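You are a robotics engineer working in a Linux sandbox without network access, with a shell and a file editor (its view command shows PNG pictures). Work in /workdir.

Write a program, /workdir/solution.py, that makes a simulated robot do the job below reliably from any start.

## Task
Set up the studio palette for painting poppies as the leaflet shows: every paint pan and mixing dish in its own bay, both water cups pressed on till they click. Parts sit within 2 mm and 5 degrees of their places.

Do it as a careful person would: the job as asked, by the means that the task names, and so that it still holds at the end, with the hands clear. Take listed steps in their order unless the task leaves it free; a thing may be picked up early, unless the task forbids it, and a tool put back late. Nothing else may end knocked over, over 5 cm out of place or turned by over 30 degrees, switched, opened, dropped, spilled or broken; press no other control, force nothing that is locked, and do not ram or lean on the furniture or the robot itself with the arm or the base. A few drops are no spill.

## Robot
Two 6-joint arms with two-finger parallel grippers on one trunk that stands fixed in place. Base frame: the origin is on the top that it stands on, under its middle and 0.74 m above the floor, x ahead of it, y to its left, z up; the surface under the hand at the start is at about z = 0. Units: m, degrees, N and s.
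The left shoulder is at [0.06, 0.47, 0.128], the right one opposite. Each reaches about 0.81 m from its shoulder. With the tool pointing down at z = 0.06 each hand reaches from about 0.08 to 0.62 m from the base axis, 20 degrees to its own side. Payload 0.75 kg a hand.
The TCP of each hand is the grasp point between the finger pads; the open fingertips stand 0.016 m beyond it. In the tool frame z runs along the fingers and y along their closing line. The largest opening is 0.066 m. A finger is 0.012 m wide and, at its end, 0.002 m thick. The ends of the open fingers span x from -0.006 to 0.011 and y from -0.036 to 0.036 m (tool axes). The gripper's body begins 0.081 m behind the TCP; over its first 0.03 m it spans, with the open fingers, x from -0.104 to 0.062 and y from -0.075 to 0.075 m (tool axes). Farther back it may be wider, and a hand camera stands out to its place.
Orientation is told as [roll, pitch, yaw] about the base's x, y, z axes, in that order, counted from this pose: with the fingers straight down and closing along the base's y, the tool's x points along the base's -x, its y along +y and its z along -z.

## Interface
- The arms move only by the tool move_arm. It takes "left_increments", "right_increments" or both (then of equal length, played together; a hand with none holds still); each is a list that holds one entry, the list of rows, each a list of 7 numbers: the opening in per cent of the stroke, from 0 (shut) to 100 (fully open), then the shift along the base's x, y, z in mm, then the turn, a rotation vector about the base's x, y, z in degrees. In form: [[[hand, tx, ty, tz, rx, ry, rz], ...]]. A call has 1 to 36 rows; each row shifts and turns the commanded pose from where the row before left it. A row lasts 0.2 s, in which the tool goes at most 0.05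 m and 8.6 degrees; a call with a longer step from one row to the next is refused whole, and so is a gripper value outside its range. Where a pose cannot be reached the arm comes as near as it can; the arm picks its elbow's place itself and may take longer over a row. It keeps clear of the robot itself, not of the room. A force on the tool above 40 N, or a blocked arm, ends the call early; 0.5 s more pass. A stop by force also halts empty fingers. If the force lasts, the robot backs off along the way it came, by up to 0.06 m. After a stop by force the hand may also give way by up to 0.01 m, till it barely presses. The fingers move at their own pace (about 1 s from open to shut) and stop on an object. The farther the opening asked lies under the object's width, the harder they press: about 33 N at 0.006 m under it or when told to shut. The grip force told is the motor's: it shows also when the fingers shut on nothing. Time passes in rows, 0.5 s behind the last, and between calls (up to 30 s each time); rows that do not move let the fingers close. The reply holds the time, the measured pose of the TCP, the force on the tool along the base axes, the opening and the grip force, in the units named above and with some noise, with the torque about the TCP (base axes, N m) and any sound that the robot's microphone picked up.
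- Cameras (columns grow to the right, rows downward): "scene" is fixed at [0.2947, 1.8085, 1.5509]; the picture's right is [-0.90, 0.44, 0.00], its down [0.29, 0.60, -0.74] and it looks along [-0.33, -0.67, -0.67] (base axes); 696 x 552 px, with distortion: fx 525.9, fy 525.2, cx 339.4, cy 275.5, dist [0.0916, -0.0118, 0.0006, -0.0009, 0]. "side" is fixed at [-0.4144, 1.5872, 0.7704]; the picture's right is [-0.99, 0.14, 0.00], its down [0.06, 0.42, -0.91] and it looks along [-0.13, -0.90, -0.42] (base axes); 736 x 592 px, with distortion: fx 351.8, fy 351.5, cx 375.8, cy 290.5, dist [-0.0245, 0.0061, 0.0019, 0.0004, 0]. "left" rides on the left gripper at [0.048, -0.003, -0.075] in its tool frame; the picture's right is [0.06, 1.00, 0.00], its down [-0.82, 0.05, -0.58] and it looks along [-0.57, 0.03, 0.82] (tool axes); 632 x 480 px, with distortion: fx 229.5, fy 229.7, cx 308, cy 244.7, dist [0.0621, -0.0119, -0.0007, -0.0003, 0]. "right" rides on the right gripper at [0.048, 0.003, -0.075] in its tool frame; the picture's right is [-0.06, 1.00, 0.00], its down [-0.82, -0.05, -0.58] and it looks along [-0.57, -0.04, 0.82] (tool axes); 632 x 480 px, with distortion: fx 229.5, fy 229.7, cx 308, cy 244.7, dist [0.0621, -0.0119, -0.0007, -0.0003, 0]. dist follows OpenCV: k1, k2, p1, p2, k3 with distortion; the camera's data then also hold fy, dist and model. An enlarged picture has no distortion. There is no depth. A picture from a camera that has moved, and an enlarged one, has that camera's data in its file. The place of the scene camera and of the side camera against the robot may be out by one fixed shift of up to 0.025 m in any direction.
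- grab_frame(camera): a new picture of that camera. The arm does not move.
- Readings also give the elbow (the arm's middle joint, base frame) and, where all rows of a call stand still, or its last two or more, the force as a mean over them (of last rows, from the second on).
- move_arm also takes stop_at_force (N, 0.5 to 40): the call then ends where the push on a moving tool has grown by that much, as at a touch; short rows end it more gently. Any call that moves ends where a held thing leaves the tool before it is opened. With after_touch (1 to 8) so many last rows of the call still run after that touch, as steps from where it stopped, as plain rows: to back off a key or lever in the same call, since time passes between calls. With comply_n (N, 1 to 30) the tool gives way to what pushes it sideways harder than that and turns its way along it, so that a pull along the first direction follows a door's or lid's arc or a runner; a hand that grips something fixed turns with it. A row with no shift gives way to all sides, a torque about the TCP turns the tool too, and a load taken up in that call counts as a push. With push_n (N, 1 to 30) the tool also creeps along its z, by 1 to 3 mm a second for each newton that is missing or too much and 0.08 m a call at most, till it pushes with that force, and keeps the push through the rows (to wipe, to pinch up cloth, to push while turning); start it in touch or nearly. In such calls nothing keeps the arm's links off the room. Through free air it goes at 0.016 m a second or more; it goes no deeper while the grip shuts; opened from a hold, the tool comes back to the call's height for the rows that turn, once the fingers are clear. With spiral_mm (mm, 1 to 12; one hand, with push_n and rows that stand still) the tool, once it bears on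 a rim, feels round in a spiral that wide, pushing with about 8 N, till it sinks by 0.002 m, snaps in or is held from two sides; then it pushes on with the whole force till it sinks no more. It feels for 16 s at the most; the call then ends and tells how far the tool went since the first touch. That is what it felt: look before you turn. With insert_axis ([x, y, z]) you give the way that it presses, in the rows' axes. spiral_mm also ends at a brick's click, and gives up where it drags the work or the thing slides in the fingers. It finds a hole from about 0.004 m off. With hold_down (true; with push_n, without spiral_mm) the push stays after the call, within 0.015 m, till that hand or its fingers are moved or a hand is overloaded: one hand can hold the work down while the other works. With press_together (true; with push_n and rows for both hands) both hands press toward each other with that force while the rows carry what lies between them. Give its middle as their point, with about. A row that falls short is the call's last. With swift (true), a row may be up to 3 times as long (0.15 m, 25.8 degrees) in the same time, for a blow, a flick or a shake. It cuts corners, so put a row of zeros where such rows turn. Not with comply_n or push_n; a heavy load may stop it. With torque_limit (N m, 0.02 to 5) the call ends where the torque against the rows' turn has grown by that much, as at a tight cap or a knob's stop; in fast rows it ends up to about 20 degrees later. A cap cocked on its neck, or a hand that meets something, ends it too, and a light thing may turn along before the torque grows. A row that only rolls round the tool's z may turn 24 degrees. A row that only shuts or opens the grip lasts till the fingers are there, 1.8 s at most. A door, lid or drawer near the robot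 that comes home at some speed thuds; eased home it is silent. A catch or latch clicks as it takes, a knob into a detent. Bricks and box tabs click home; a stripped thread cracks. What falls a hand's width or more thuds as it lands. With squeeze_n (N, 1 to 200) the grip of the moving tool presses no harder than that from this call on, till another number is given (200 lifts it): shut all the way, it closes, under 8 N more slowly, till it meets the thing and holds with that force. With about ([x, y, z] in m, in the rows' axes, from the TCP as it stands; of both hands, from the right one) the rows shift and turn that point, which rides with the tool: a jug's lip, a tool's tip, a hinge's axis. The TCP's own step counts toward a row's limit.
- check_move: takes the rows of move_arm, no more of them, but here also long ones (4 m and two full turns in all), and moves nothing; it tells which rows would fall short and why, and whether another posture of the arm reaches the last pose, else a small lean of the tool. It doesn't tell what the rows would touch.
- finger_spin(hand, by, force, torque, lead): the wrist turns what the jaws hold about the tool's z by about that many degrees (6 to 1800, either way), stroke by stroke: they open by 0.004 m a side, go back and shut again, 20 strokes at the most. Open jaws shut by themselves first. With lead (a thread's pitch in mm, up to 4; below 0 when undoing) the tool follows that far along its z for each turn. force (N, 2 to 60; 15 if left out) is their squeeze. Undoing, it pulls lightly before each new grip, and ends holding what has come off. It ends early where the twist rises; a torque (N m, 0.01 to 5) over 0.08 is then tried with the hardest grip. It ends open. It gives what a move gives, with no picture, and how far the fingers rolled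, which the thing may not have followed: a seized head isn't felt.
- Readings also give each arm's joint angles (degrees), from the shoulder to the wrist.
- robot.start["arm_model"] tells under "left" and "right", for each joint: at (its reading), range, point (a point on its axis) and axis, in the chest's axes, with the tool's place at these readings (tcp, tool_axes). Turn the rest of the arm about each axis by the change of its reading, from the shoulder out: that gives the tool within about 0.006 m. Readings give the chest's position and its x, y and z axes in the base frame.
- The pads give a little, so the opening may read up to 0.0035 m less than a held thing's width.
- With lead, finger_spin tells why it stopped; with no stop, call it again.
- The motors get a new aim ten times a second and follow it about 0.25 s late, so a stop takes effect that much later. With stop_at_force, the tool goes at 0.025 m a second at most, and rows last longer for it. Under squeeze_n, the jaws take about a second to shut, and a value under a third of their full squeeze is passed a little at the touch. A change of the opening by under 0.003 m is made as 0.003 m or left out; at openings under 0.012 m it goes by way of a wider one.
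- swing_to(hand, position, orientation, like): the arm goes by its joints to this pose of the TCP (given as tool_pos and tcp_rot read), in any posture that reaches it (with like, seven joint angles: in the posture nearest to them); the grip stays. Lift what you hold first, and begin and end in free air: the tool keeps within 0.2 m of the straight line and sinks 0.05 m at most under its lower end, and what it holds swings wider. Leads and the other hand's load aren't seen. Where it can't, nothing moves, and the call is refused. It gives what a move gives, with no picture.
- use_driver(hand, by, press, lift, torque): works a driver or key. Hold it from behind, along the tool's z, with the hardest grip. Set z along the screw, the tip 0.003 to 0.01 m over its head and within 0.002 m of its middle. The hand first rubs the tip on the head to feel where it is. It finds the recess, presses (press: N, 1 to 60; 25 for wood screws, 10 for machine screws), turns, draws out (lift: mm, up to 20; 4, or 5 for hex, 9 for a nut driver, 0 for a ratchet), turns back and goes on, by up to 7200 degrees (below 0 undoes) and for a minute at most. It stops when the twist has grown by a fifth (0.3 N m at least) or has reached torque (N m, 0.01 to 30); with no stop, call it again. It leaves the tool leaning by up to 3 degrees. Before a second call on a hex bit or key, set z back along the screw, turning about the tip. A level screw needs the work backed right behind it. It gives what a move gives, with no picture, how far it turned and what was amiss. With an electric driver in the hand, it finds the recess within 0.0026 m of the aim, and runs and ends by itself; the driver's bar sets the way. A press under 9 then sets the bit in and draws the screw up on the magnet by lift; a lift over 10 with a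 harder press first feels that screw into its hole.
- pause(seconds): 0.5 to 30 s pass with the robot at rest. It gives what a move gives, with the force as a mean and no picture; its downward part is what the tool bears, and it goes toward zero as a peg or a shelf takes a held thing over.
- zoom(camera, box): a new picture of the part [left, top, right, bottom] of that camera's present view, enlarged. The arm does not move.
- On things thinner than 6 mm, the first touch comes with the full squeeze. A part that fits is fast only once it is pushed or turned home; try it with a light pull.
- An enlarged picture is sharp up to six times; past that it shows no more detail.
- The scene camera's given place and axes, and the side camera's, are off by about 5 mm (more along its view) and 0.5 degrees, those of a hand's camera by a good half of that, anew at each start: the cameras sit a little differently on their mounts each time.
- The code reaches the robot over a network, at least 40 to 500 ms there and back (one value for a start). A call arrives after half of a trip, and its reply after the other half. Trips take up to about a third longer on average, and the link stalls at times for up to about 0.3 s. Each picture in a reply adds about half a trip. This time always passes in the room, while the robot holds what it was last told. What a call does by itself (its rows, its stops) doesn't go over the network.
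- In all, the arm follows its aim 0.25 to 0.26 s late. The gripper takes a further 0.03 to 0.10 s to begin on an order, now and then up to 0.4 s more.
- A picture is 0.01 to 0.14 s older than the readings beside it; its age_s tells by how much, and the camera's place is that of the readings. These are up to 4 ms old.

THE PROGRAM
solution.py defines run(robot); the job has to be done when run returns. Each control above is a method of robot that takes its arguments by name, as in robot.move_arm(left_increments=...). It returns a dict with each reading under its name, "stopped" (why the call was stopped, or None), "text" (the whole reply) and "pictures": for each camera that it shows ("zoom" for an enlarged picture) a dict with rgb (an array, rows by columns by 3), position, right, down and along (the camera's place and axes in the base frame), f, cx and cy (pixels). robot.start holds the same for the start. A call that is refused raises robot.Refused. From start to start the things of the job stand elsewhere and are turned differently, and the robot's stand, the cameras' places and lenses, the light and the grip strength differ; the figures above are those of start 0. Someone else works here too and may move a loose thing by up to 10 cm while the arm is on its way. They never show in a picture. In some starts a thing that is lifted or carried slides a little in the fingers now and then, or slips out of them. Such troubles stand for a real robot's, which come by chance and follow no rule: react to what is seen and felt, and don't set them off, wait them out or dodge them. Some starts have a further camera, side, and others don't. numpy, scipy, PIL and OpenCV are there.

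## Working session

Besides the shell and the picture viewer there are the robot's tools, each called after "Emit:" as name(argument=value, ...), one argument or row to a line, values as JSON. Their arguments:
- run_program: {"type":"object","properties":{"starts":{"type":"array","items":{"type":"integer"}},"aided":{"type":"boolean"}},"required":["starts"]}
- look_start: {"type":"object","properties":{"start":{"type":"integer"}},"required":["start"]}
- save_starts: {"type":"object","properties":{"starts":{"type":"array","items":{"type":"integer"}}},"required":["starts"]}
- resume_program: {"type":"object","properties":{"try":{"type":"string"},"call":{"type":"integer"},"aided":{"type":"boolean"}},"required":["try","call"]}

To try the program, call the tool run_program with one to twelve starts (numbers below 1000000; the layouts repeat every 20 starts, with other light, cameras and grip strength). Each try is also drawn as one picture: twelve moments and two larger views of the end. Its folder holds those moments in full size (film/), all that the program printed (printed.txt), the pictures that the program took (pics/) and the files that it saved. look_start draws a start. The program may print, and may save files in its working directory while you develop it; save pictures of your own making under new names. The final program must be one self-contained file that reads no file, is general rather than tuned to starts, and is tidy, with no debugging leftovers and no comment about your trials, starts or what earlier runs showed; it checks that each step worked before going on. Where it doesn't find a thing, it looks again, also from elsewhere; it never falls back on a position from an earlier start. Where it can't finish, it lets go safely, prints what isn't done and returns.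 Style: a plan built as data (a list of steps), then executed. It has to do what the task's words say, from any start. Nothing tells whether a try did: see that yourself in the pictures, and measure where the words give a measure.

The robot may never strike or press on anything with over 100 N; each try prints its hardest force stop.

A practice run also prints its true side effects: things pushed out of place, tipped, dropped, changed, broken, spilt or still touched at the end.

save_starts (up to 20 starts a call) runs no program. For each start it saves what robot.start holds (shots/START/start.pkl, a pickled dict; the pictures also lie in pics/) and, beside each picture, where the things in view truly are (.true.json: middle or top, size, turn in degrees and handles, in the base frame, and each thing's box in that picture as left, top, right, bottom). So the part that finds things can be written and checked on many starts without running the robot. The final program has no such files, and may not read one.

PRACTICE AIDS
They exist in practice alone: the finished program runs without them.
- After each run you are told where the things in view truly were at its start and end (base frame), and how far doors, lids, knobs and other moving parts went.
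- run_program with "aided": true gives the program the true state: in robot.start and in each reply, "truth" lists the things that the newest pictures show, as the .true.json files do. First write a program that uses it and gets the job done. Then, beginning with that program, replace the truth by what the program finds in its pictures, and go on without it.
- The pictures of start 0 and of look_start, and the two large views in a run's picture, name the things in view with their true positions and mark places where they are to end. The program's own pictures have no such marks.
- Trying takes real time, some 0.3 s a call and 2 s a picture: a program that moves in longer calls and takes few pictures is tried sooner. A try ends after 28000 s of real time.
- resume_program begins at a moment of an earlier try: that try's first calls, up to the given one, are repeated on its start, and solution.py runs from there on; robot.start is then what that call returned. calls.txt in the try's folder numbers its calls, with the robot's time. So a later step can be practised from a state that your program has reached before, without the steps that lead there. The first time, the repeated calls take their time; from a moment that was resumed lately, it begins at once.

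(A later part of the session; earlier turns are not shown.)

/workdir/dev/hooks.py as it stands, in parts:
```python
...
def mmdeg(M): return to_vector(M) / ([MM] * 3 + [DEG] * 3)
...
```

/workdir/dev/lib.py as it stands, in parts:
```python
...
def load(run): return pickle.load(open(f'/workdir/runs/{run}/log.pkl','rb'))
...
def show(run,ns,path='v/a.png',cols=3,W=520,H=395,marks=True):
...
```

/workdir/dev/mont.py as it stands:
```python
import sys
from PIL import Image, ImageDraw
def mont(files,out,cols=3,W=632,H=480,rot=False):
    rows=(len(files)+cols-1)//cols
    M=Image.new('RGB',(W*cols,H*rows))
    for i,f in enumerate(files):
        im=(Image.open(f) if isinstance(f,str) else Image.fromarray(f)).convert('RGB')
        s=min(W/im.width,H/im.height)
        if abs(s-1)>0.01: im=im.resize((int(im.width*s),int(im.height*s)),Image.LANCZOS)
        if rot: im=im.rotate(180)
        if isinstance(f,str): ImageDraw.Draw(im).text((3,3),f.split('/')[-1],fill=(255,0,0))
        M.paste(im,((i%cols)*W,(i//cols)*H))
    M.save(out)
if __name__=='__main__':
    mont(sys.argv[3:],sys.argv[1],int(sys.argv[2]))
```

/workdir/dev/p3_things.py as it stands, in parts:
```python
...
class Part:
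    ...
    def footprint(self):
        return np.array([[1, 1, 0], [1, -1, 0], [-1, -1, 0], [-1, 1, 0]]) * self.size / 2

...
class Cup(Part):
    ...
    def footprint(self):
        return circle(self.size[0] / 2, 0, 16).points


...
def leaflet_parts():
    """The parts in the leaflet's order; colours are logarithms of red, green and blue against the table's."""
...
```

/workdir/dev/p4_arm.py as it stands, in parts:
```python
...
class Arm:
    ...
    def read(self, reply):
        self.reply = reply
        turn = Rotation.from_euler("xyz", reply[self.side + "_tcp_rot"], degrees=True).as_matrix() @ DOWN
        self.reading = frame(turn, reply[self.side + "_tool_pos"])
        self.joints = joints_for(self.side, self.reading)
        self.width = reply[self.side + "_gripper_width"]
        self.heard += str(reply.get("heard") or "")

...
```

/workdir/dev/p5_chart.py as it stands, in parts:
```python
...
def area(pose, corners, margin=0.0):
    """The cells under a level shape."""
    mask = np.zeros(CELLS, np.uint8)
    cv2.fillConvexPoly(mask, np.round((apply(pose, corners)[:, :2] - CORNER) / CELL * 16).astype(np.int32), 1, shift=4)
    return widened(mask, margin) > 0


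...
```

```bash
cd /workdir; awk '$1>=325 && $1<=440' runs/024_start44/trace.txt | cut -c1-170 | grep -v settle
```

```text
 327    bring [-1.4 -1.1 1.3] [-0.3 0.4 0.0] z 5.57 F [-4.2 -4.3 8.3]
 328    bring [-1.3 -1.2 1.4] [-0.3 0.1 0.1] z 3.03 F [11.7 12.3 -0.3]
 329    bring [0.3 0.2 0.4] [0.2 0.0 -0.3] z -0.12 F [12.7 14.1 -2.9]
 332    palette 285 0.91 [-0.1 0.1 0.2 0.2 -0.1 0.0]
 333    fit violet pan 92 1.00 [0.5 0.2 -0.6 -0.0 0.1 -0.4]
 333 grip plain dish left 10 56.00 True [596.0 284.0 0.0 0.0 0.0 60.0]
 338    fit plain dish 269 0.65 [3.3 -1.7 -0.3 0.0 0.1 1.0]
 342    fit plain dish 267 0.79 [0.3 0.6 0.4 0.0 0.0 -0.1]
 342    fit plain dish 267 0.84 [-0.3 0.0 0.3 0.1 0.0 -0.0]
 342   held [-0.5 -0.3 1.1 -0.1 0.1 -0.3] w 55.00
 344 STOPPED stopped in row 28 (left hand): the held thing left the tool; the commanded pose is now the measured one [3.2 -11.1 1.1] [-0.8 -0.1 -2.0] None
 344 TROUBLE stopped in row 28 (left hand): the held thing left the tool; the commanded pose is now the measured one
 359 found 4 of 4 in 5 []
 359 grip plain dish right 0 56.00 False [448.0 -236.0 0.0 0.0 0.0 177.0]
 362    fit plain dish 296 0.83 [-1.1 0.1 -0.1 0.1 0.1 -1.4]
 369    fit plain dish 269 0.78 [0.2 -0.9 1.0 0.0 0.1 0.0]
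 369    fit plain dish 269 0.77 [-0.5 -0.1 1.4 0.0 -0.0 0.1]
 369   held [3.9 0.3 0.3 0.2 -0.3 0.1] w 55.50
 373    fit plain dish 269 0.88 [0.2 0.1 -0.6 -0.1 0.0 -0.2]
 373    fit plain dish 296 0.89 [-0.2 0.1 -0.2 -0.1 0.5 -0.2]
 374    bring [-0.5 -0.1 -1.0] [-0.1 0.2 0.0] z -0.03 F [-0.2 1.5 4.2]
 375    bring [-0.6 -0.3 -1.1] [-0.1 0.2 0.1] z -8.14 F [0.5 0.7 5.4]
 377 grip plain dish right 0 56.00 True [129.4 -0.3 0.0 0.0 0.0 0.1]
 379    fit plain dish 296 0.93 [-0.7 0.1 -0.2 -0.1 0.2 -0.3]
 383    fit plain dish 269 0.90 [0.3 1.9 -0.4 -0.1 0.1 0.0]
 383    fit plain dish 269 0.90 [0.2 -0.0 -0.5 -0.1 0.0 0.0]
 383   held [0.6 0.6 0.7 -0.1 0.2 0.0] w 55.00
 386    fit plain dish 269 0.86 [-0.2 -0.0 -0.0 -0.0 0.0 0.1]
 386    fit plain dish 296 0.82 [-1.6 -0.0 1.0 -0.0 -1.3 0.0]
 387    palette 398 0.79 [0.1 -0.2 0.2 0.1 -0.0 -0.0]
 388    MISS right [3.3 2.2 4.8] [-0.4 -0.2 -0.7 0.4 0.2 -0.2]
 388    bring [3.3 1.6 5.1] [0.8 -0.1 -0.3] z 18.52 F [-5.4 -12.4 4.4]
 389    MISS right [2.9 2.1 2.8] [-0.2 -0.0 -0.6 -0.1 -0.0 0.1]
 390    MISS right [2.7 2.1 2.7] [-0.2 -0.0 -0.5 -0.1 -0.1 0.1]
 391    MISS right [2.4 2.2 2.6] [-0.1 -0.0 -0.5 -0.1 -0.1 0.1]
 392    MISS right [2.0 2.1 2.8] [-0.1 -0.1 -0.4 -0.1 -0.1 0.1]
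 397    bring [2.6 3.0 11.1] [1.1 -0.6 0.7] z 14.74 F [1.6 0.7 20.1]
 398    bring [-0.0 -0.2 2.1] [-0.1 0.1 0.1] z 15.06 F [-6.0 -11.9 6.9]
 399    MISS right [3.7 0.8 4.6] [-0.3 -0.3 -0.4 -0.0 0.2 -0.1]
 399    bring [3.7 0.8 4.8] [0.5 -0.4 -0.2] z 18.34 F [5.8 11.5 2.2]
 400    MISS right [3.7 0.7 3.7] [-0.4 -0.3 -0.2 0.1 -0.2 -0.3]
 401    MISS right [3.5 0.7 3.6] [-0.4 -0.3 -0.2 0.2 -0.2 -0.3]
 408    bring [1.8 1.3 10.4] [0.6 -0.3 -0.2] z 14.35 F [3.4 0.7 23.5]
 409    bring [0.1 0.1 1.7] [0.2 0.1 -0.0] z 14.74 F [-2.2 -3.6 9.8]
 409 TROUBLE the plain dish does not go into its bay
 412    fit plain dish 269 0.75 [-0.5 -0.1 4.8 -0.1 -0.0 0.1]
 412    fit plain dish 269 0.81 [-0.3 -0.1 4.4 -0.1 -0.5 0.1]
 412   SLID plain dish [-0.5 -0.1 4.8 -0.1 -0.0 0.1] w 55.10
 413    palette 393 0.79 [-0.2 0.0 -0.1 0.1 -0.0 -0.0]
 414    MISS right [0.2 1.6 5.9] [-0.1 -0.6 -0.2 0.4 0.1 0.3]
 414    bring [0.2 1.4 6.0] [0.8 -0.1 -0.5] z 19.56 F [-5.4 -13.0 7.5]
 415    MISS right [0.2 1.6 5.0] [-0.1 -0.6 -0.0 0.3 -0.1 0.4]
 416    MISS right [0.3 1.5 4.7] [0.1 -0.3 -0.4 -0.1 0.3 0.3]
 417    MISS right [0.3 1.1 3.9] [0.0 -0.3 -0.3 0.0 0.2 0.1]
 423    bring [0.2 0.5 13.5] [0.7 -0.3 -0.2] z 17.35 F [-2.8 -6.4 27.1]
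 424    bring [-0.2 -0.2 4.5] [-0.0 -0.0 -0.0] z 17.55 F [-0.7 -2.2 15.1]
 425    MISS right [0.2 0.7 5.2] [0.0 -0.5 -0.3 -0.1 0.5 0.1]
 425    bring [0.1 1.1 5.2] [0.2 -0.2 0.1] z 18.93 F [5.2 10.8 3.8]
 434    bring [0.1 2.3 12.9] [0.6 -0.3 -0.0] z 16.98 F [0.2 0.1 27.0]
 435    bring [-0.3 0.5 4.1] [0.1 0.0 0.0] z 17.17 F [-2.9 -8.6 15.0]
 435 TROUBLE the plain dish does not go into its bay
 438    fit plain dish 269 0.89 [0.7 0.0 -0.8 -0.0 0.0 0.0]
 438    fit plain dish 296 0.93 [0.3 0.0 -0.5 -0.0 0.1 -0.0]
 439    bring [0.1 -0.4 -2.2] [-0.1 0.1 0.2] z -1.21 F [0.2 0.0 3.5]
```

```bash
cd /workdir; grep -E "grip|TROUBLE|found|MISS" runs/024_start41/trace.txt | cut -c1-170 | head -30
```

```text
  64 found 14 of 14 in 30 []
  74 grip scarlet pan left -12 26.00 True [206.0 -96.0 0.0 0.0 0.0 -12.0]
  95 grip rose pan left -12 36.00 True [474.0 370.0 0.0 0.0 0.0 -18.0]
 114 grip sienna pan left 24 36.00 True [450.0 168.0 0.0 0.0 0.0 6.0]
 134 grip orange pan right 24 36.00 True [306.0 -222.0 0.0 0.0 0.0 -78.0]
 139 TROUBLE the orange pan is not where it was
 151 found 8 of 8 in 5 []
 151 grip orange pan right 24 36.00 True [358.0 -258.0 0.0 0.0 0.0 -84.0]
 170 grip lemon pan left 0 36.00 True [372.0 194.0 0.0 0.0 0.0 162.0]
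 187 grip lemon pan right 18 36.00 True [189.9 -20.2 0.0 0.0 0.0 60.3]
 207 TROUBLE no hand can take the grey pan to its place
 207 TROUBLE no hand can take the grey pan to its place
 207 TROUBLE no hand can take the grey pan to its place
 207 TROUBLE no hand can take the grey pan to its place
 207 TROUBLE no hand can take the grey pan to its place
 207 TROUBLE no hand can take the grey pan to its place
```

```bash
cd /workdir; python3 - <<'E'
exec(open('dev/offline.py').read().split("if __name__")[0])
L=load('024_start44'); ns=[e['n'] for e in L if e['name']=='view' and 336<e['n']<363]; print(ns)
show('024_start44',ns[:9],W=426,H=324)
for e in L:
    if e['name']=='move_arm' and e['n']==344: print(len(e['k']['left_increments'][0]), e['r']['left_tool_pos'], e['r']['left_gripper_width'], e['r'].get('heard'))
L=load('024_start41'); F=[e for e in L if e['name']=='fixed'][-1]; v=[e for e in L if e['name']=='view'][-1]
h=F['fixed'].astype(np.float32); im=cv2.applyColorMap((np.sqrt(h.clip(0,.25)/.25)*255).astype(np.uint8),cv2.COLORMAP_VIRIDIS)[...,::-1].copy()
P=leaflet_parts()
for p,(pose,s) in zip(P,v['parts']): im[area(pose,p.footprint())]=(255,255,255) if 'grey' not in p.name else (255,0,0)
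cv2.imwrite('v/b.png',cv2.resize(np.ascontiguousarray(im.transpose(1,0,2)[::-1,::-1,::-1]),None,fx=1.2,fy=1.2)); print(mmdeg(v['parts'][5][0]))
E
```

```text
[338, 342, 349, 351, 355, 357, 359, 362]
29 [0.2667, -0.0482, 0.0567] 0.0015 None
[ 558. -182.    0.    0.    0.    6.]
```

View /workdir/v/a.png

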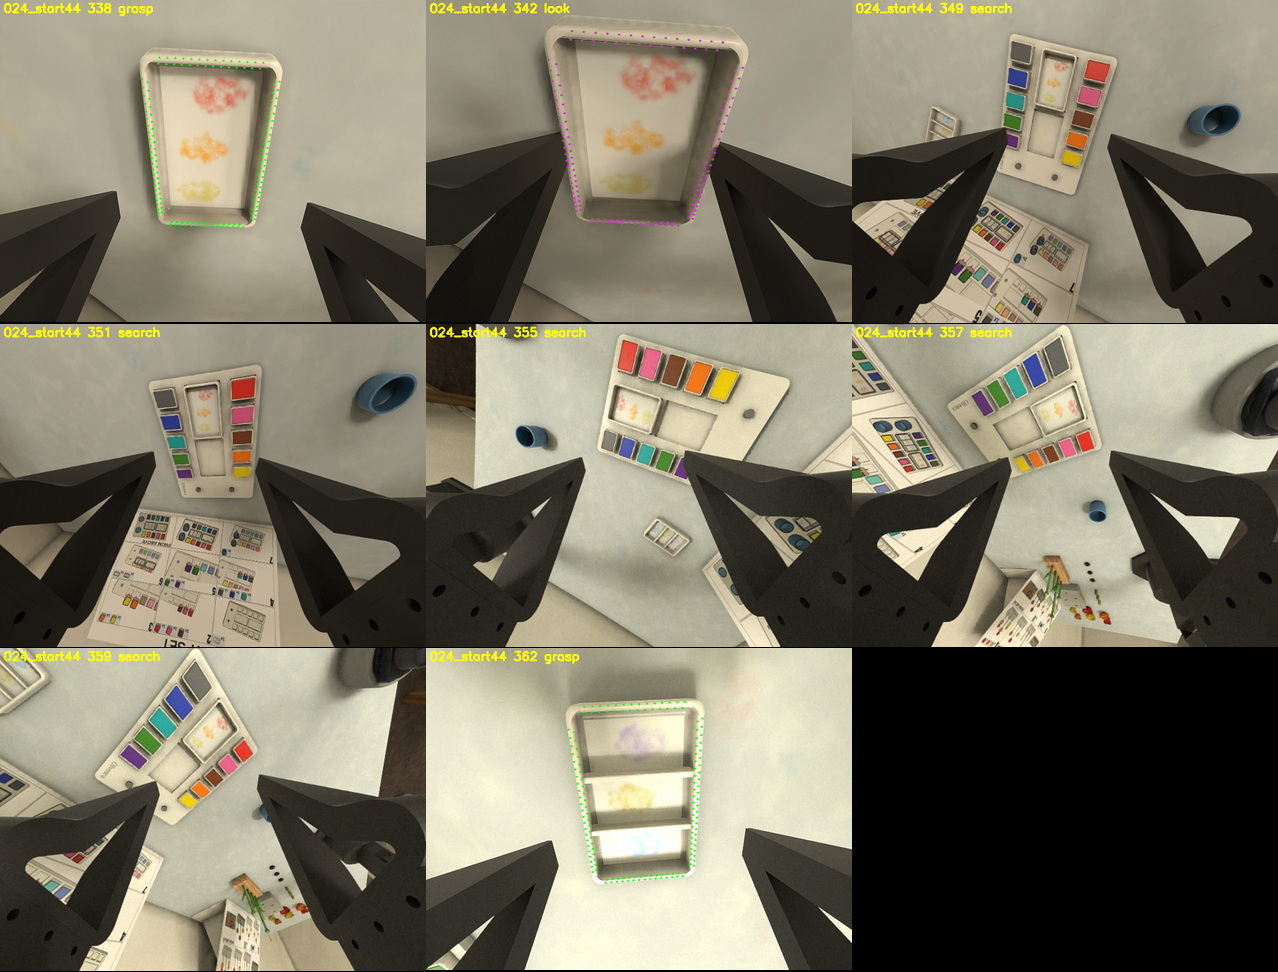

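View /workdir/v/b.png

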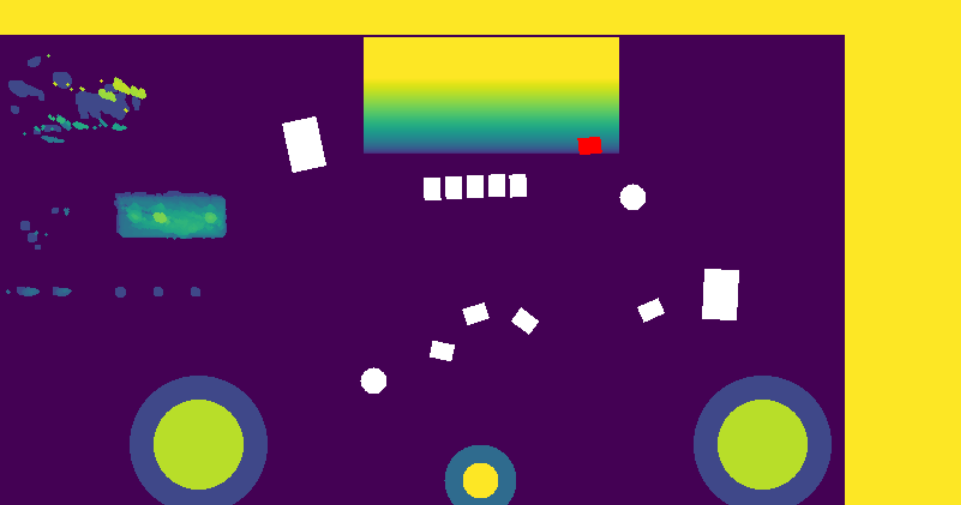

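```bash
cd /workdir; python3 - <<'E'
exec(open('dev/lib.py').read())
import collections
D=collections.defaultdict(list)
for f in sorted(glob.glob('runs/02[04]*/log.pkl')):
    L=pickle.load(open(f,'rb')); by={e['n']:e['by'] for e in L if e['name']=='view'}
    for e in L:
        if e['name']=='fit' and e['n'] in by:
            k=[b for b in by[e['n']] if b in('grasp','take','__init__','check','inspect')][-1:]; D[(e['part'].split()[-1] if 'grey' not in e['part'] else 'grey',*k)].append((round(e['share'],2),f[5:-8][-2:],e['n']))
for k in sorted(D): v=sorted(D[k]); print(k,len(v),v[:6],v[len(v)//2][0])
E
awk '$1>=112 && $1<=152' runs/024_start57/trace.txt | cut -c1-150
```

```text
('cup',) 6 [(np.float64(0.9), '24', 367), (np.float64(0.9), '24', 379), (np.float64(0.9), '24', 396), (np.float64(0.9), '24', 431), (np.float64(0.9), '24', 447), (np.float64(0.91), '24', 413)] 0.9
('cup', '__init__') 18 [(np.float64(0.86), '20', 348), (np.float64(0.87), '20', 348), (np.float64(0.87), '20', 382), (np.float64(0.89), '20', 382), (np.float64(0.89), '57', 444), (np.float64(0.89), '57', 444)] 0.98
('cup', 'check') 18 [(np.float64(0.86), '20', 351), (np.float64(0.86), '20', 351), (np.float64(0.87), '59', 411), (np.float64(0.88), '57', 448), (np.float64(0.88), '59', 411), (np.float64(0.89), '57', 448)] 0.91
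('cup', 'grasp') 6 [(np.float64(0.88), '42', 372), (np.float64(0.88), '57', 440), (np.float64(0.99), '42', 409), (np.float64(0.99), '57', 478), (np.float64(0.99), '59', 365), (np.float64(1.0), '59', 403)] 0.99
('cup', 'inspect') 9 [(np.float64(0.75), '57', 476), (np.float64(0.76), '42', 407), (np.float64(0.77), '59', 421), (np.float64(0.8), '59', 400), (np.float64(0.86), '20', 362), (np.float64(0.86), '20', 397)] 0.86
('cup', 'take') 4 [(np.float64(0.09), '20', 365), (np.float64(0.76), '20', 344), (np.float64(0.81), '20', 378), (np.float64(0.98), '24', 345)] 0.81
('dish', '__init__') 30 [(np.float64(0.74), '42', 320), (np.float64(0.76), '42', 320), (np.float64(0.77), '44', 369), (np.float64(0.77), '57', 399), (np.float64(0.78), '44', 369), (np.float64(0.78), '57', 399)] 0.9
('dish', 'check') 42 [(np.float64(0.69), '42', 323), (np.float64(0.7), '20', 332), (np.float64(0.72), '20', 332), (np.float64(0.72), '44', 567), (np.float64(0.74), '57', 402), (np.float64(0.75), '44', 412)] 0.83
('dish', 'grasp') 11 [(np.float64(0.65), '44', 338), (np.float64(0.75), '57', 395), (np.float64(0.81), '59', 319), (np.float64(0.83), '44', 362), (np.float64(0.84), '42', 343), (np.float64(0.88), '57', 418)] 0.88
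('dish', 'inspect') 10 [(np.float64(0.79), '42', 340), (np.float64(0.79), '59', 338), (np.float64(0.83), '57', 416), (np.float64(0.88), '59', 363), (np.float64(0.92), '42', 369), (np.float64(0.95), '20', 341)] 0.95
('dish', 'take') 4 [(np.float64(0.81), '24', 300), (np.float64(0.87), '20', 306), (np.float64(0.97), '20', 325), (np.float64(0.99), '24', 324)] 0.97
('grey', '__init__') 14 [(np.float64(0.66), '57', 277), (np.float64(0.7), '37', 221), (np.float64(0.7), '37', 221), (np.float64(0.7), '57', 277), (np.float64(0.8), '24', 182), (np.float64(0.8), '24', 182)] 0.97
('grey', 'check') 16 [(np.float64(0.8), '44', 217), (np.float64(0.83), '57', 281), (np.float64(0.9), '59', 209), (np.float64(0.95), '44', 189), (np.float64(0.95), '59', 209), (np.float64(0.97), '44', 217)] 1.0
('grey', 'grasp') 4 [(np.float64(0.7), '57', 273), (np.float64(1.0), '42', 209), (np.float64(1.0), '44', 182), (np.float64(1.0), '59', 201)] 1.0
('grey', 'inspect') 7 [(np.float64(0.8), '57', 290), (np.float64(0.88), '59', 219), (np.float64(0.93), '37', 234), (np.float64(0.99), '44', 226), (np.float64(1.0), '20', 217), (np.float64(1.0), '24', 194)] 0.99
('grey', 'take') 3 [(np.float64(0.7), '37', 217), (np.float64(0.96), '24', 178), (np.float64(1.0), '20', 195)] 0.96
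('pan', '__init__') 166 [(np.float64(0.7), '37', 117), (np.float64(0.7), '37', 117), (np.float64(0.7), '57', 115), (np.float64(0.7), '57', 115), (np.float64(0.7), '57', 160), (np.float64(0.7), '57', 160)] 1.0
('pan', 'check') 184 [(np.float64(0.53), '39', 134), (np.float64(0.67), '39', 272), (np.float64(0.7), '57', 150), (np.float64(0.73), '39', 160), (np.float64(0.8), '42', 84), (np.float64(0.85), '42', 178)] 1.0
('pan', 'grasp') 53 [(np.float64(0.0), '41', 139), (np.float64(0.0), '57', 183), (np.float64(0.97), '57', 111), (np.float64(0.98), '59', 140), (np.float64(0.99), '57', 156), (np.float64(1.0), '41', 77)] 1.0
('pan', 'inspect') 65 [(np.float64(1.0), '20', 95), (np.float64(1.0), '20', 114), (np.float64(1.0), '20', 133), (np.float64(1.0), '20', 169), (np.float64(1.0), '20', 192), (np.float64(1.0), '20', 237)] 1.0
('pan', 'take') 38 [(np.float64(0.93), '20', 79), (np.float64(0.98), '37', 111), (np.float64(1.0), '20', 98), (np.float64(1.0), '20', 116), (np.float64(1.0), '20', 136), (np.float64(1.0), '20', 151)] 1.0
 112    settle True [-1.0 0.3 -1.2]
 113    settle True [-0.6 1.4 1.0]
 115    fit rose pan 92 0.70 [-0.4 1.2 0.8 -0.1 -0.2 0.1]
 115    fit rose pan 92 0.70 [-2.2 0.3 1.7 -0.1 -0.0 -0.0]
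 115   held [-0.4 -1.5 2.1 0.1 0.2 0.1] w 35.00
 118    fit rose pan 92 1.00 [1.7 -0.3 -1.4 0.0 -0.0 0.0]
 118    fit rose pan 92 1.00 [2.4 -0.3 -1.6 0.0 -0.9 0.0]
 118   SLID rose pan [1.7 -0.3 -1.4 0.0 -0.0 0.0] w 35.00
 119    palette 289 0.98 [0.2 -0.6 0.3 -0.1 -0.0 0.0]
 120    bring [0.3 0.0 -0.0] [-0.2 0.1 -0.1] z 12.32 F [17.8 15.6 -3.2]
 120    settle True [-0.1 0.3 0.0]
 121    bring [0.7 -0.3 2.2] [-0.0 -0.5 0.0] z 6.27 F [2.7 2.1 3.6]
 122    bring [0.5 -1.2 4.2] [-0.4 -0.5 -0.2] z 5.75 F [-13.1 -10.8 2.1]
 123    bring [1.4 -1.9 4.0] [-0.2 -0.7 -0.4] z 5.65 F [8.0 4.1 9.8]
 124    bring [0.4 -2.3 4.1] [-0.3 -0.6 -0.3] z 5.74 F [8.9 5.0 10.6]
 125    bring [0.4 0.2 -0.6] [-0.0 0.1 0.0] z 12.44 F [1.8 1.8 -7.1]
 126    bring [-0.7 0.1 -0.8] [0.2 -0.1 0.1] z 11.53 F [-17.0 -15.8 -1.1]
 126    settle True [0.1 -0.8 -0.8]
 127    bring [0.1 -0.6 0.4] [-0.3 0.3 0.1] z 4.46 F [1.9 1.7 3.5]
 128    bring [1.1 -0.9 5.0] [-0.4 -0.3 0.3] z 6.46 F [17.5 14.2 -0.3]
 129    bring [-0.5 -1.3 3.4] [-0.2 -0.3 -0.0] z 4.95 F [0.2 -0.3 7.3]
 130    bring [-1.7 -2.8 3.2] [-0.1 -0.3 -0.5] z 4.96 F [0.5 -1.6 6.7]
 131    bring [-0.0 0.6 -1.4] [0.1 0.3 0.0] z 11.53 F [3.9 2.3 -6.6]
 131 TROUBLE the rose pan does not go into its bay
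 134    fit rose pan 92 1.00 [0.2 0.0 -0.1 0.1 -0.0 -0.0]
 134    fit rose pan 92 1.00 [0.6 -0.0 -0.2 0.1 -0.6 -0.0]
 135    palette 302 0.99 [0.0 0.4 0.5 -0.1 -0.0 -0.0]
 136    bring [0.6 0.3 0.1] [0.1 0.2 0.1] z 12.47 F [18.5 15.3 -3.6]
 136    settle True [-0.3 0.7 0.2]
 137    bring [1.6 1.0 1.6] [0.1 -0.5 -0.1] z 5.65 F [-0.4 0.6 5.9]
 138    bring [1.6 -1.5 4.1] [-0.1 -0.2 -0.4] z 5.80 F [-4.0 -2.7 5.4]
 139    bring [1.0 -1.1 4.0] [0.0 -0.5 -0.2] z 5.62 F [7.3 4.3 7.9]
 140    bring [1.8 -2.0 3.9] [0.0 -0.7 -0.4] z 5.64 F [2.6 0.2 7.1]
 141    bring [-0.4 -0.2 0.5] [-0.0 0.2 0.0] z 13.43 F [2.5 1.6 -7.1]
 142    bring [-0.8 -0.1 0.4] [0.0 0.1 -0.1] z 12.75 F [-17.2 -15.6 -0.8]
 142    settle True [0.1 -0.7 0.5]
 143    bring [0.2 0.6 0.2] [0.1 0.2 0.2] z 4.13 F [0.3 -0.7 6.7]
 144    bring [0.5 -1.2 3.3] [-0.1 -0.4 -0.2] z 4.85 F [20.7 17.2 -0.3]
 145    bring [-0.7 -1.9 3.3] [-0.3 -0.3 -0.2] z 4.96 F [13.5 10.9 8.4]
 146    bring [-1.7 -3.3 3.1] [-0.2 -0.3 -0.2] z 4.86 F [10.5 8.0 10.1]
 147    bring [-0.2 -0.8 0.1] [-0.3 0.1 -0.0] z 13.18 F [5.4 5.2 -6.1]
 147 TROUBLE the rose pan does not go into its bay
 150    fit rose pan 92 0.70 [-1.7 0.3 1.4 -0.0 -0.0 -0.1]
 150    fit rose pan 92 1.00 [0.2 0.2 1.1 0.1 -2.9 0.1]
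 150   SLID rose pan [0.2 0.2 1.1 0.1 -2.9 0.1] w 35.00
 151    bring [-0.5 0.7 -1.4] [0.2 -0.0 0.1] z -0.37 F [-0.1 -1.2 3.3]
 151    settle True [0.5 -0.6 -1.4]
 152    bring [0.0 -0.9 1.4] [-0.2 -0.1 0.1] z -5.56 F [0.8 2.0 3.8]
 152    settle True [0.0 0.8 1.4]
```

```bash
cd /workdir; python3 - <<'E'
exec(open('dev/lib.py').read())
show('024_start57',[111,115,118,150,273,277],W=426,H=324)
L=load('024_start57')
for e in L:
    if e['name']=='view' and e['n'] in(111,115,118,134,150,156,160,163): print(e['n'],[(t['centre'],t['yaw'],t['tilt']) for t in e['truth'] if 'rose' in t['name']], mmdeg(e['tool'])[:3])
E
grep -E "grip rose" runs/024_start57/trace.txt; awk '$1>=153 && $1<=178' runs/024_start57/trace.txt | cut -c1-150
```

```text
111 [([0.13, 0.001, 0.008], -180.0, 0)] [132.65  -4.43  81.35]
115 [([0.13, 0.0, 0.008], -180.0, 0)] [130.24  -3.5   24.3 ]
118 [([0.505, -0.026, 0.044], 90.0, 0)] [502.21 -31.22  59.48]
134 [([0.504, -0.027, 0.05], 90.0, 1)] [501.38 -31.74  65.04]
150 [([0.134, -0.002, 0.04], -180.0, 0)] [134.84  -4.81  55.77]
156 [([0.135, 0.0, 0.008], 179.0, 0)] [133.58  -1.69  82.41]
160 [([0.135, -0.002, 0.008], 179.0, 0)] [136.92  -5.26  25.59]
163 [([0.505, -0.025, 0.045], 90.0, 0)] [501.91 -31.95  61.72]
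  93 grip rose pan left -12 36.00 True [504.0 184.0 0.0 -0.0 -0.0 -120.0]
 108 grip rose pan right 24 36.00 True [129.1 -0.6 0.0 0.0 0.0 180.0]
 154 grip rose pan right 24 36.00 True [130.0 0.9 0.0 -0.0 -0.0 -179.9]
 154 grip rose pan right 24 36.00 True [130.0 0.9 0.0 -0.0 -0.0 -179.9]
 156    fit rose pan 92 0.99 [-3.5 2.8 1.7 -0.0 -0.3 -1.5]
 157    settle True [0.2 0.2 0.1]
 158    settle True [0.3 -0.2 0.4]
 160    fit rose pan 92 0.70 [-0.6 1.8 0.5 -0.0 -0.2 -0.2]
 160    fit rose pan 92 0.70 [-1.7 0.2 1.3 -0.1 -0.0 -0.0]
 160   held [0.8 -1.5 0.8 -0.0 -0.1 -0.1] w 35.00
 163    fit rose pan 92 1.00 [1.6 -0.2 -1.3 0.1 -0.0 0.0]
 163    fit rose pan 92 1.00 [2.3 -0.2 -1.5 0.1 -1.1 0.0]
 163   SLID rose pan [1.6 -0.2 -1.3 0.1 -0.0 0.0] w 35.00
 164    palette 298 0.98 [0.0 -0.2 0.4 -0.1 -0.0 0.0]
 165    bring [1.0 0.1 -0.0] [0.1 -0.0 0.1] z 12.36 F [19.9 15.4 -3.3]
 165    settle True [-0.0 1.0 0.1]
 166    bring [0.9 0.4 -0.2] [-0.1 -0.1 -0.2] z 3.89 F [1.3 1.1 5.4]
 167    bring [2.8 -1.1 4.7] [-0.5 -0.6 -0.1] z 6.39 F [-13.7 -10.0 2.1]
 168    bring [1.7 -0.9 4.5] [0.2 -0.5 -0.5] z 6.13 F [3.4 1.2 10.2]
 169    bring [1.7 -1.3 4.2] [0.1 -0.7 -0.3] z 5.85 F [4.8 3.5 10.9]
 170    bring [-0.7 -0.0 0.3] [-0.0 0.2 0.1] z 13.23 F [4.7 3.2 -7.3]
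 171    bring [0.0 0.4 -1.4] [-0.1 0.1 -0.2] z 10.92 F [-17.0 -15.4 -1.7]
 171    settle True [-0.3 -0.1 -1.4]
 172    bring [0.5 0.1 0.6] [0.1 -0.5 -0.1] z 4.53 F [7.7 5.4 9.8]
 173    bring [-1.0 -2.8 2.9] [-0.3 -0.2 -0.2] z 4.55 F [15.7 13.7 -1.8]
 174    bring [2.5 0.8 3.3] [-0.1 -0.6 0.0] z 2.80 F [-6.7 -4.5 4.7]
 175    bring [3.1 0.4 1.6] [-0.1 -0.5 0.1] z -0.41 F [1.7 1.3 4.1]
 178    palette 365 0.97 [0.4 -0.4 0.2 -0.1 -0.0 -0.0]
```

View /workdir/v/a.png

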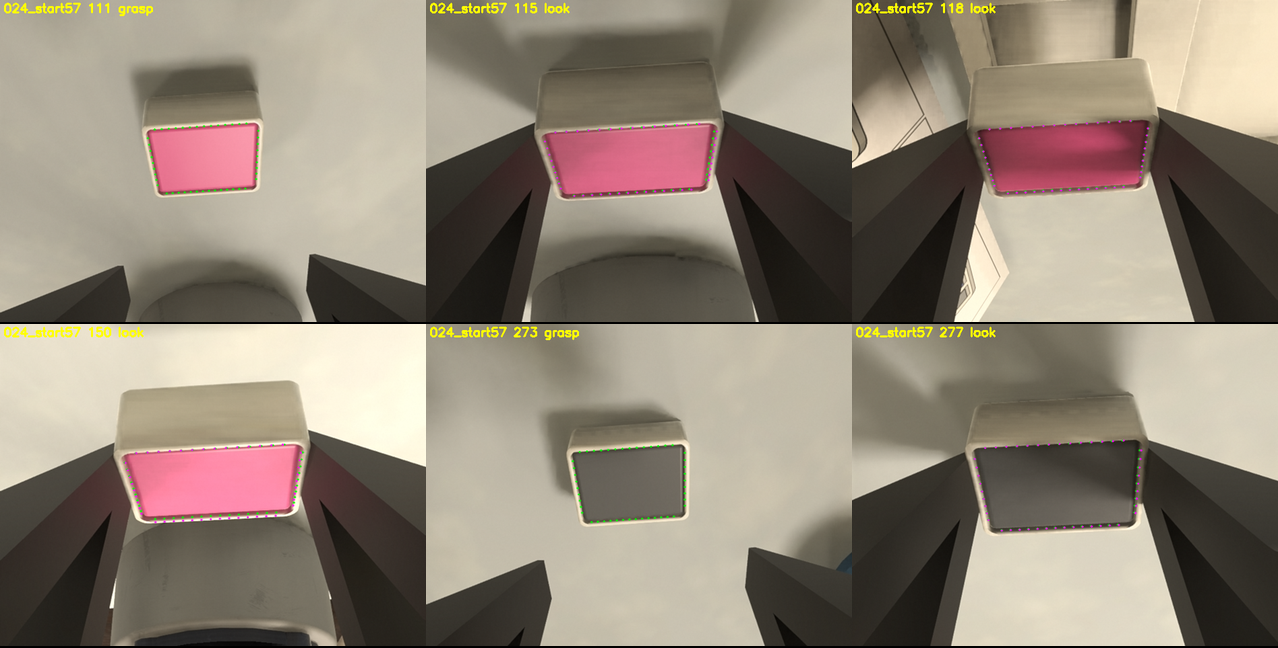

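```bash
cd /workdir; grep -H "SLID" runs/0[12]*/trace.txt | sed 's/runs.//; s/.trace.txt//' | cut -c1-120; awk '$1>=200 && $1<=218' runs/024_start44/trace.txt | cut -c1-120 | grep -v settle; awk '$1>=168 && $1<=189' runs/024_start59/trace.txt | cut -c1-120 | grep -v settle
```

```text
017_start3: 273   SLID violet pan [-1.5 0.1 1.0 -0.0 0.6 -0.1] w 35.00
017_start3: 315   SLID divided dish [-1.1 -0.2 2.3 0.1 1.1 -0.0] w 54.90
017_start8: 362   SLID divided dish [-0.6 -0.2 1.7 0.4 0.4 0.0] w 55.10
018_start10: 231   SLID turquoise pan [0.6 -0.0 -2.3 -0.0 0.0 0.0] w 35.00
018_start10: 353   SLID first water cup [-0.3 -0.0 -2.9 -0.1 0.0 -0.0] w 39.80
018_start10: 367   SLID first water cup [0.1 -0.0 -5.4 0.0 -0.0 0.0] w 39.80
018_start3: 222   SLID orange pan [1.2 -0.6 -3.1 0.0 0.0 0.0] w 35.00
018_start3: 401   SLID divided dish [-0.8 -0.0 1.3 0.0 -0.0 0.1] w 54.90
018_start6: 406   SLID second water cup [1.4 -0.1 2.1 0.1 -0.0 0.0] w 39.80
018_start6: 427   SLID second water cup [1.8 0.0 -0.3 -0.2 -9.7 -0.0] w 39.80
018_start6: 463   SLID second water cup [-3.9 -0.0 2.7 0.1 -0.0 0.0] w 39.80
018_start6: 482   SLID second water cup [2.1 0.1 -1.1 0.0 -0.0 0.0] w 40.10
018_start8: 104   SLID rose pan [1.7 -0.3 -1.5 0.0 -0.0 -0.0] w 35.20
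018_start8: 347   SLID first water cup [2.8 0.2 7.1 -0.1 -13.4 -0.0] w 40.00
020_start20: 351   SLID first water cup [-0.7 -0.0 1.2 0.1 -0.0 -0.0] w 40.80
020_start24:  86   SLID scarlet pan [-0.0 -0.0 -1.5 -0.0 -0.1 0.2] w 25.00
020_start24: 125   SLID sienna pan [0.3 0.0 -2.8 0.1 0.0 -0.0] w 34.90
020_start24: 185   SLID grey pan [0.0 0.3 -1.3 -0.0 -0.1 0.2] w 25.00
020_start24: 222   SLID turquoise pan [-0.1 0.3 -4.4 -0.0 0.0 0.1] w 25.00
020_start24: 255   SLID sap green pan [-0.0 -0.0 -2.5 -0.0 0.0 0.1] w 34.90
020_start24: 287   SLID violet pan [-0.6 0.2 1.1 -0.1 0.0 0.1] w 34.90
020_start24: 331   SLID divided dish [-1.7 -0.0 1.7 0.0 -0.0 0.1] w 55.00
020_start39: 108   SLID rose pan [-0.0 0.1 -3.2 0.0 0.0 -0.0] w 35.00
020_start39: 134   SLID rose pan [3.7 -0.0 4.1 0.1 -20.2 -0.2] w 35.00
020_start39: 160   SLID rose pan [3.4 0.0 3.0 0.0 -15.4 0.3] w 35.00
020_start39: 229   SLID rose pan [0.4 -0.0 1.3 -0.1 0.0 0.2] w 35.00
020_start39: 272   SLID rose pan [-0.7 0.1 0.8 0.0 4.9 0.3] w 35.00
024_start44: 217   SLID grey pan [-0.0 -0.3 -2.4 0.0 0.0 0.0] w 25.00
024_start44: 412   SLID plain dish [-0.5 -0.1 4.8 -0.1 -0.0 0.1] w 55.10
024_start44: 541   SLID plain dish [-0.2 -0.3 1.5 -0.1 0.0 -0.0] w 55.10
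024_start57: 118   SLID rose pan [1.7 -0.3 -1.4 0.0 -0.0 0.0] w 35.00
024_start57: 150   SLID rose pan [0.2 0.2 1.1 0.1 -2.9 0.1] w 35.00
024_start57: 163   SLID rose pan [1.6 -0.2 -1.3 0.1 -0.0 0.0] w 35.00
024_start57: 402   SLID plain dish [-1.2 0.1 -0.3 -0.0 -0.0 0.1] w 55.00
024_start59: 188   SLID lemon pan [0.5 0.0 -2.5 0.1 -0.0 -0.0] w 35.00
024_start59: 305   SLID violet pan [0.0 -0.1 -1.7 0.0 0.0 -0.2] w 35.00
 200    bring [-0.1 0.3 3.3] [0.3 -0.1 0.2] z 2.83 F [-5.4 -10.9 6.4]
 201    bring [0.0 0.3 4.6] [0.3 -0.1 0.2] z 2.63 F [-6.3 -13.4 10.5]
 202    bring [-0.5 -0.7 -0.0] [-0.1 -0.0 -0.2] z 12.96 F [0.0 1.9 -8.9]
 203    bring [0.1 0.3 0.4] [-0.2 0.0 -0.2] z 12.70 F [-2.6 -5.5 1.5]
 204    bring [1.2 -0.1 4.5] [-0.1 -0.1 -0.1] z 8.56 F [-0.5 3.1 14.7]
 205    bring [0.5 -1.7 1.9] [-0.1 -0.0 0.3] z 3.54 F [-2.1 -6.2 11.0]
 206    bring [-0.6 0.8 2.9] [-0.2 -0.2 0.2] z 2.43 F [0.1 1.3 14.3]
 207    bring [-0.6 0.7 4.4] [-0.1 -0.1 0.2] z 2.41 F [-0.6 1.0 16.2]
 208    bring [1.6 -2.4 1.8] [-0.2 0.2 0.2] z 3.54 F [-5.0 -12.4 8.5]
 209    bring [-0.3 0.4 2.5] [-0.2 -0.2 0.2] z 2.02 F [0.6 3.7 12.5]
 210    bring [-0.2 0.4 4.0] [-0.1 -0.2 0.1] z 2.00 F [0.8 0.9 15.0]
 211    bring [3.1 -3.9 1.5] [-0.4 0.2 0.2] z 3.39 F [-5.5 -15.0 6.4]
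 212    bring [-0.3 0.4 2.5] [0.2 -0.2 0.2] z 2.04 F [2.4 5.5 9.6]
 213    bring [-0.4 0.3 3.9] [0.2 -0.2 0.2] z 1.94 F [-1.0 -1.3 16.5]
 214    bring [-0.4 -0.1 -2.2] [-0.2 0.2 0.1] z 10.80 F [1.2 1.4 -7.4]
 214 TROUBLE the grey pan does not go into its bay
 217    fit grey pan 92 0.80 [-0.0 -0.3 -2.4 0.0 0.0 0.0]
 217    fit grey pan 92 0.97 [0.0 1.9 -2.1 6.5 0.0 -0.0]
 217   SLID grey pan [-0.0 -0.3 -2.4 0.0 0.0 0.0] w 25.00
 218    palette 368 0.98 [-0.4 -0.9 0.1 0.1 0.1 0.2]
 169    fit lemon pan 92 1.00 [0.0 0.0 0.2 0.1 -0.0 -0.1]
 169    fit lemon pan 92 1.00 [0.2 0.0 0.1 0.1 -0.7 -0.1]
 170    palette 314 0.92 [0.5 -0.5 -0.0 0.1 0.0 0.0]
 171    bring [-0.9 0.8 1.4] [0.0 0.2 0.1] z 13.69 F [9.9 -22.2 -0.7]
 172    bring [0.2 0.3 1.9] [0.1 -0.1 0.0] z 5.98 F [-3.2 6.5 7.1]
 173    bring [1.2 1.1 2.6] [0.1 -0.0 -0.1] z 4.19 F [-6.8 14.0 4.2]
 174    bring [-0.3 -0.3 3.6] [-0.0 -0.1 -0.1] z 3.09 F [-7.9 21.2 4.4]
 175    bring [-0.6 -0.1 4.6] [0.2 0.3 -0.0] z 2.58 F [-4.1 13.1 8.7]
 176    bring [1.9 1.7 2.8] [0.3 -0.1 -0.2] z 4.46 F [1.3 -6.3 -1.1]
 177    bring [-0.4 0.3 3.5] [0.2 -0.1 -0.0] z 2.95 F [-8.4 19.2 2.7]
 178    bring [-0.5 0.5 4.8] [0.1 0.4 -0.1] z 2.80 F [-1.5 4.6 9.8]
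 179    bring [3.6 3.0 2.8] [0.5 0.1 -0.2] z 4.63 F [-4.6 8.9 -2.2]
 180    bring [-0.5 0.5 3.5] [0.2 -0.2 -0.1] z 3.05 F [-6.6 19.7 2.1]
 181    bring [-0.6 0.5 4.9] [-0.0 0.4 -0.1] z 2.92 F [-3.9 7.9 8.5]
 182    bring [-0.3 0.7 2.4] [0.1 0.2 -0.2] z 15.40 F [2.7 -7.4 -6.7]
 183    bring [0.7 0.2 -0.5] [-0.1 -0.2 -0.3] z 11.79 F [7.3 -19.2 -3.1]
 184    bring [-0.5 1.4 4.8] [0.2 0.4 -0.0] z 8.94 F [-1.5 3.1 10.3]
 185    bring [-0.2 0.8 1.5] [0.1 0.1 -0.4] z 14.53 F [1.6 -1.2 -7.3]
 185 TROUBLE the lemon pan does not go into its bay
 188    fit lemon pan 92 1.00 [0.5 0.0 -2.5 0.1 -0.0 -0.0]
 188    fit lemon pan 92 1.00 [0.9 0.0 -2.7 0.1 -1.1 -0.0]
 188   SLID lemon pan [0.5 0.0 -2.5 0.1 -0.0 -0.0] w 35.00
 189    palette 340 0.92 [-0.4 -0.1 0.1 0.1 0.0 0.1]
```

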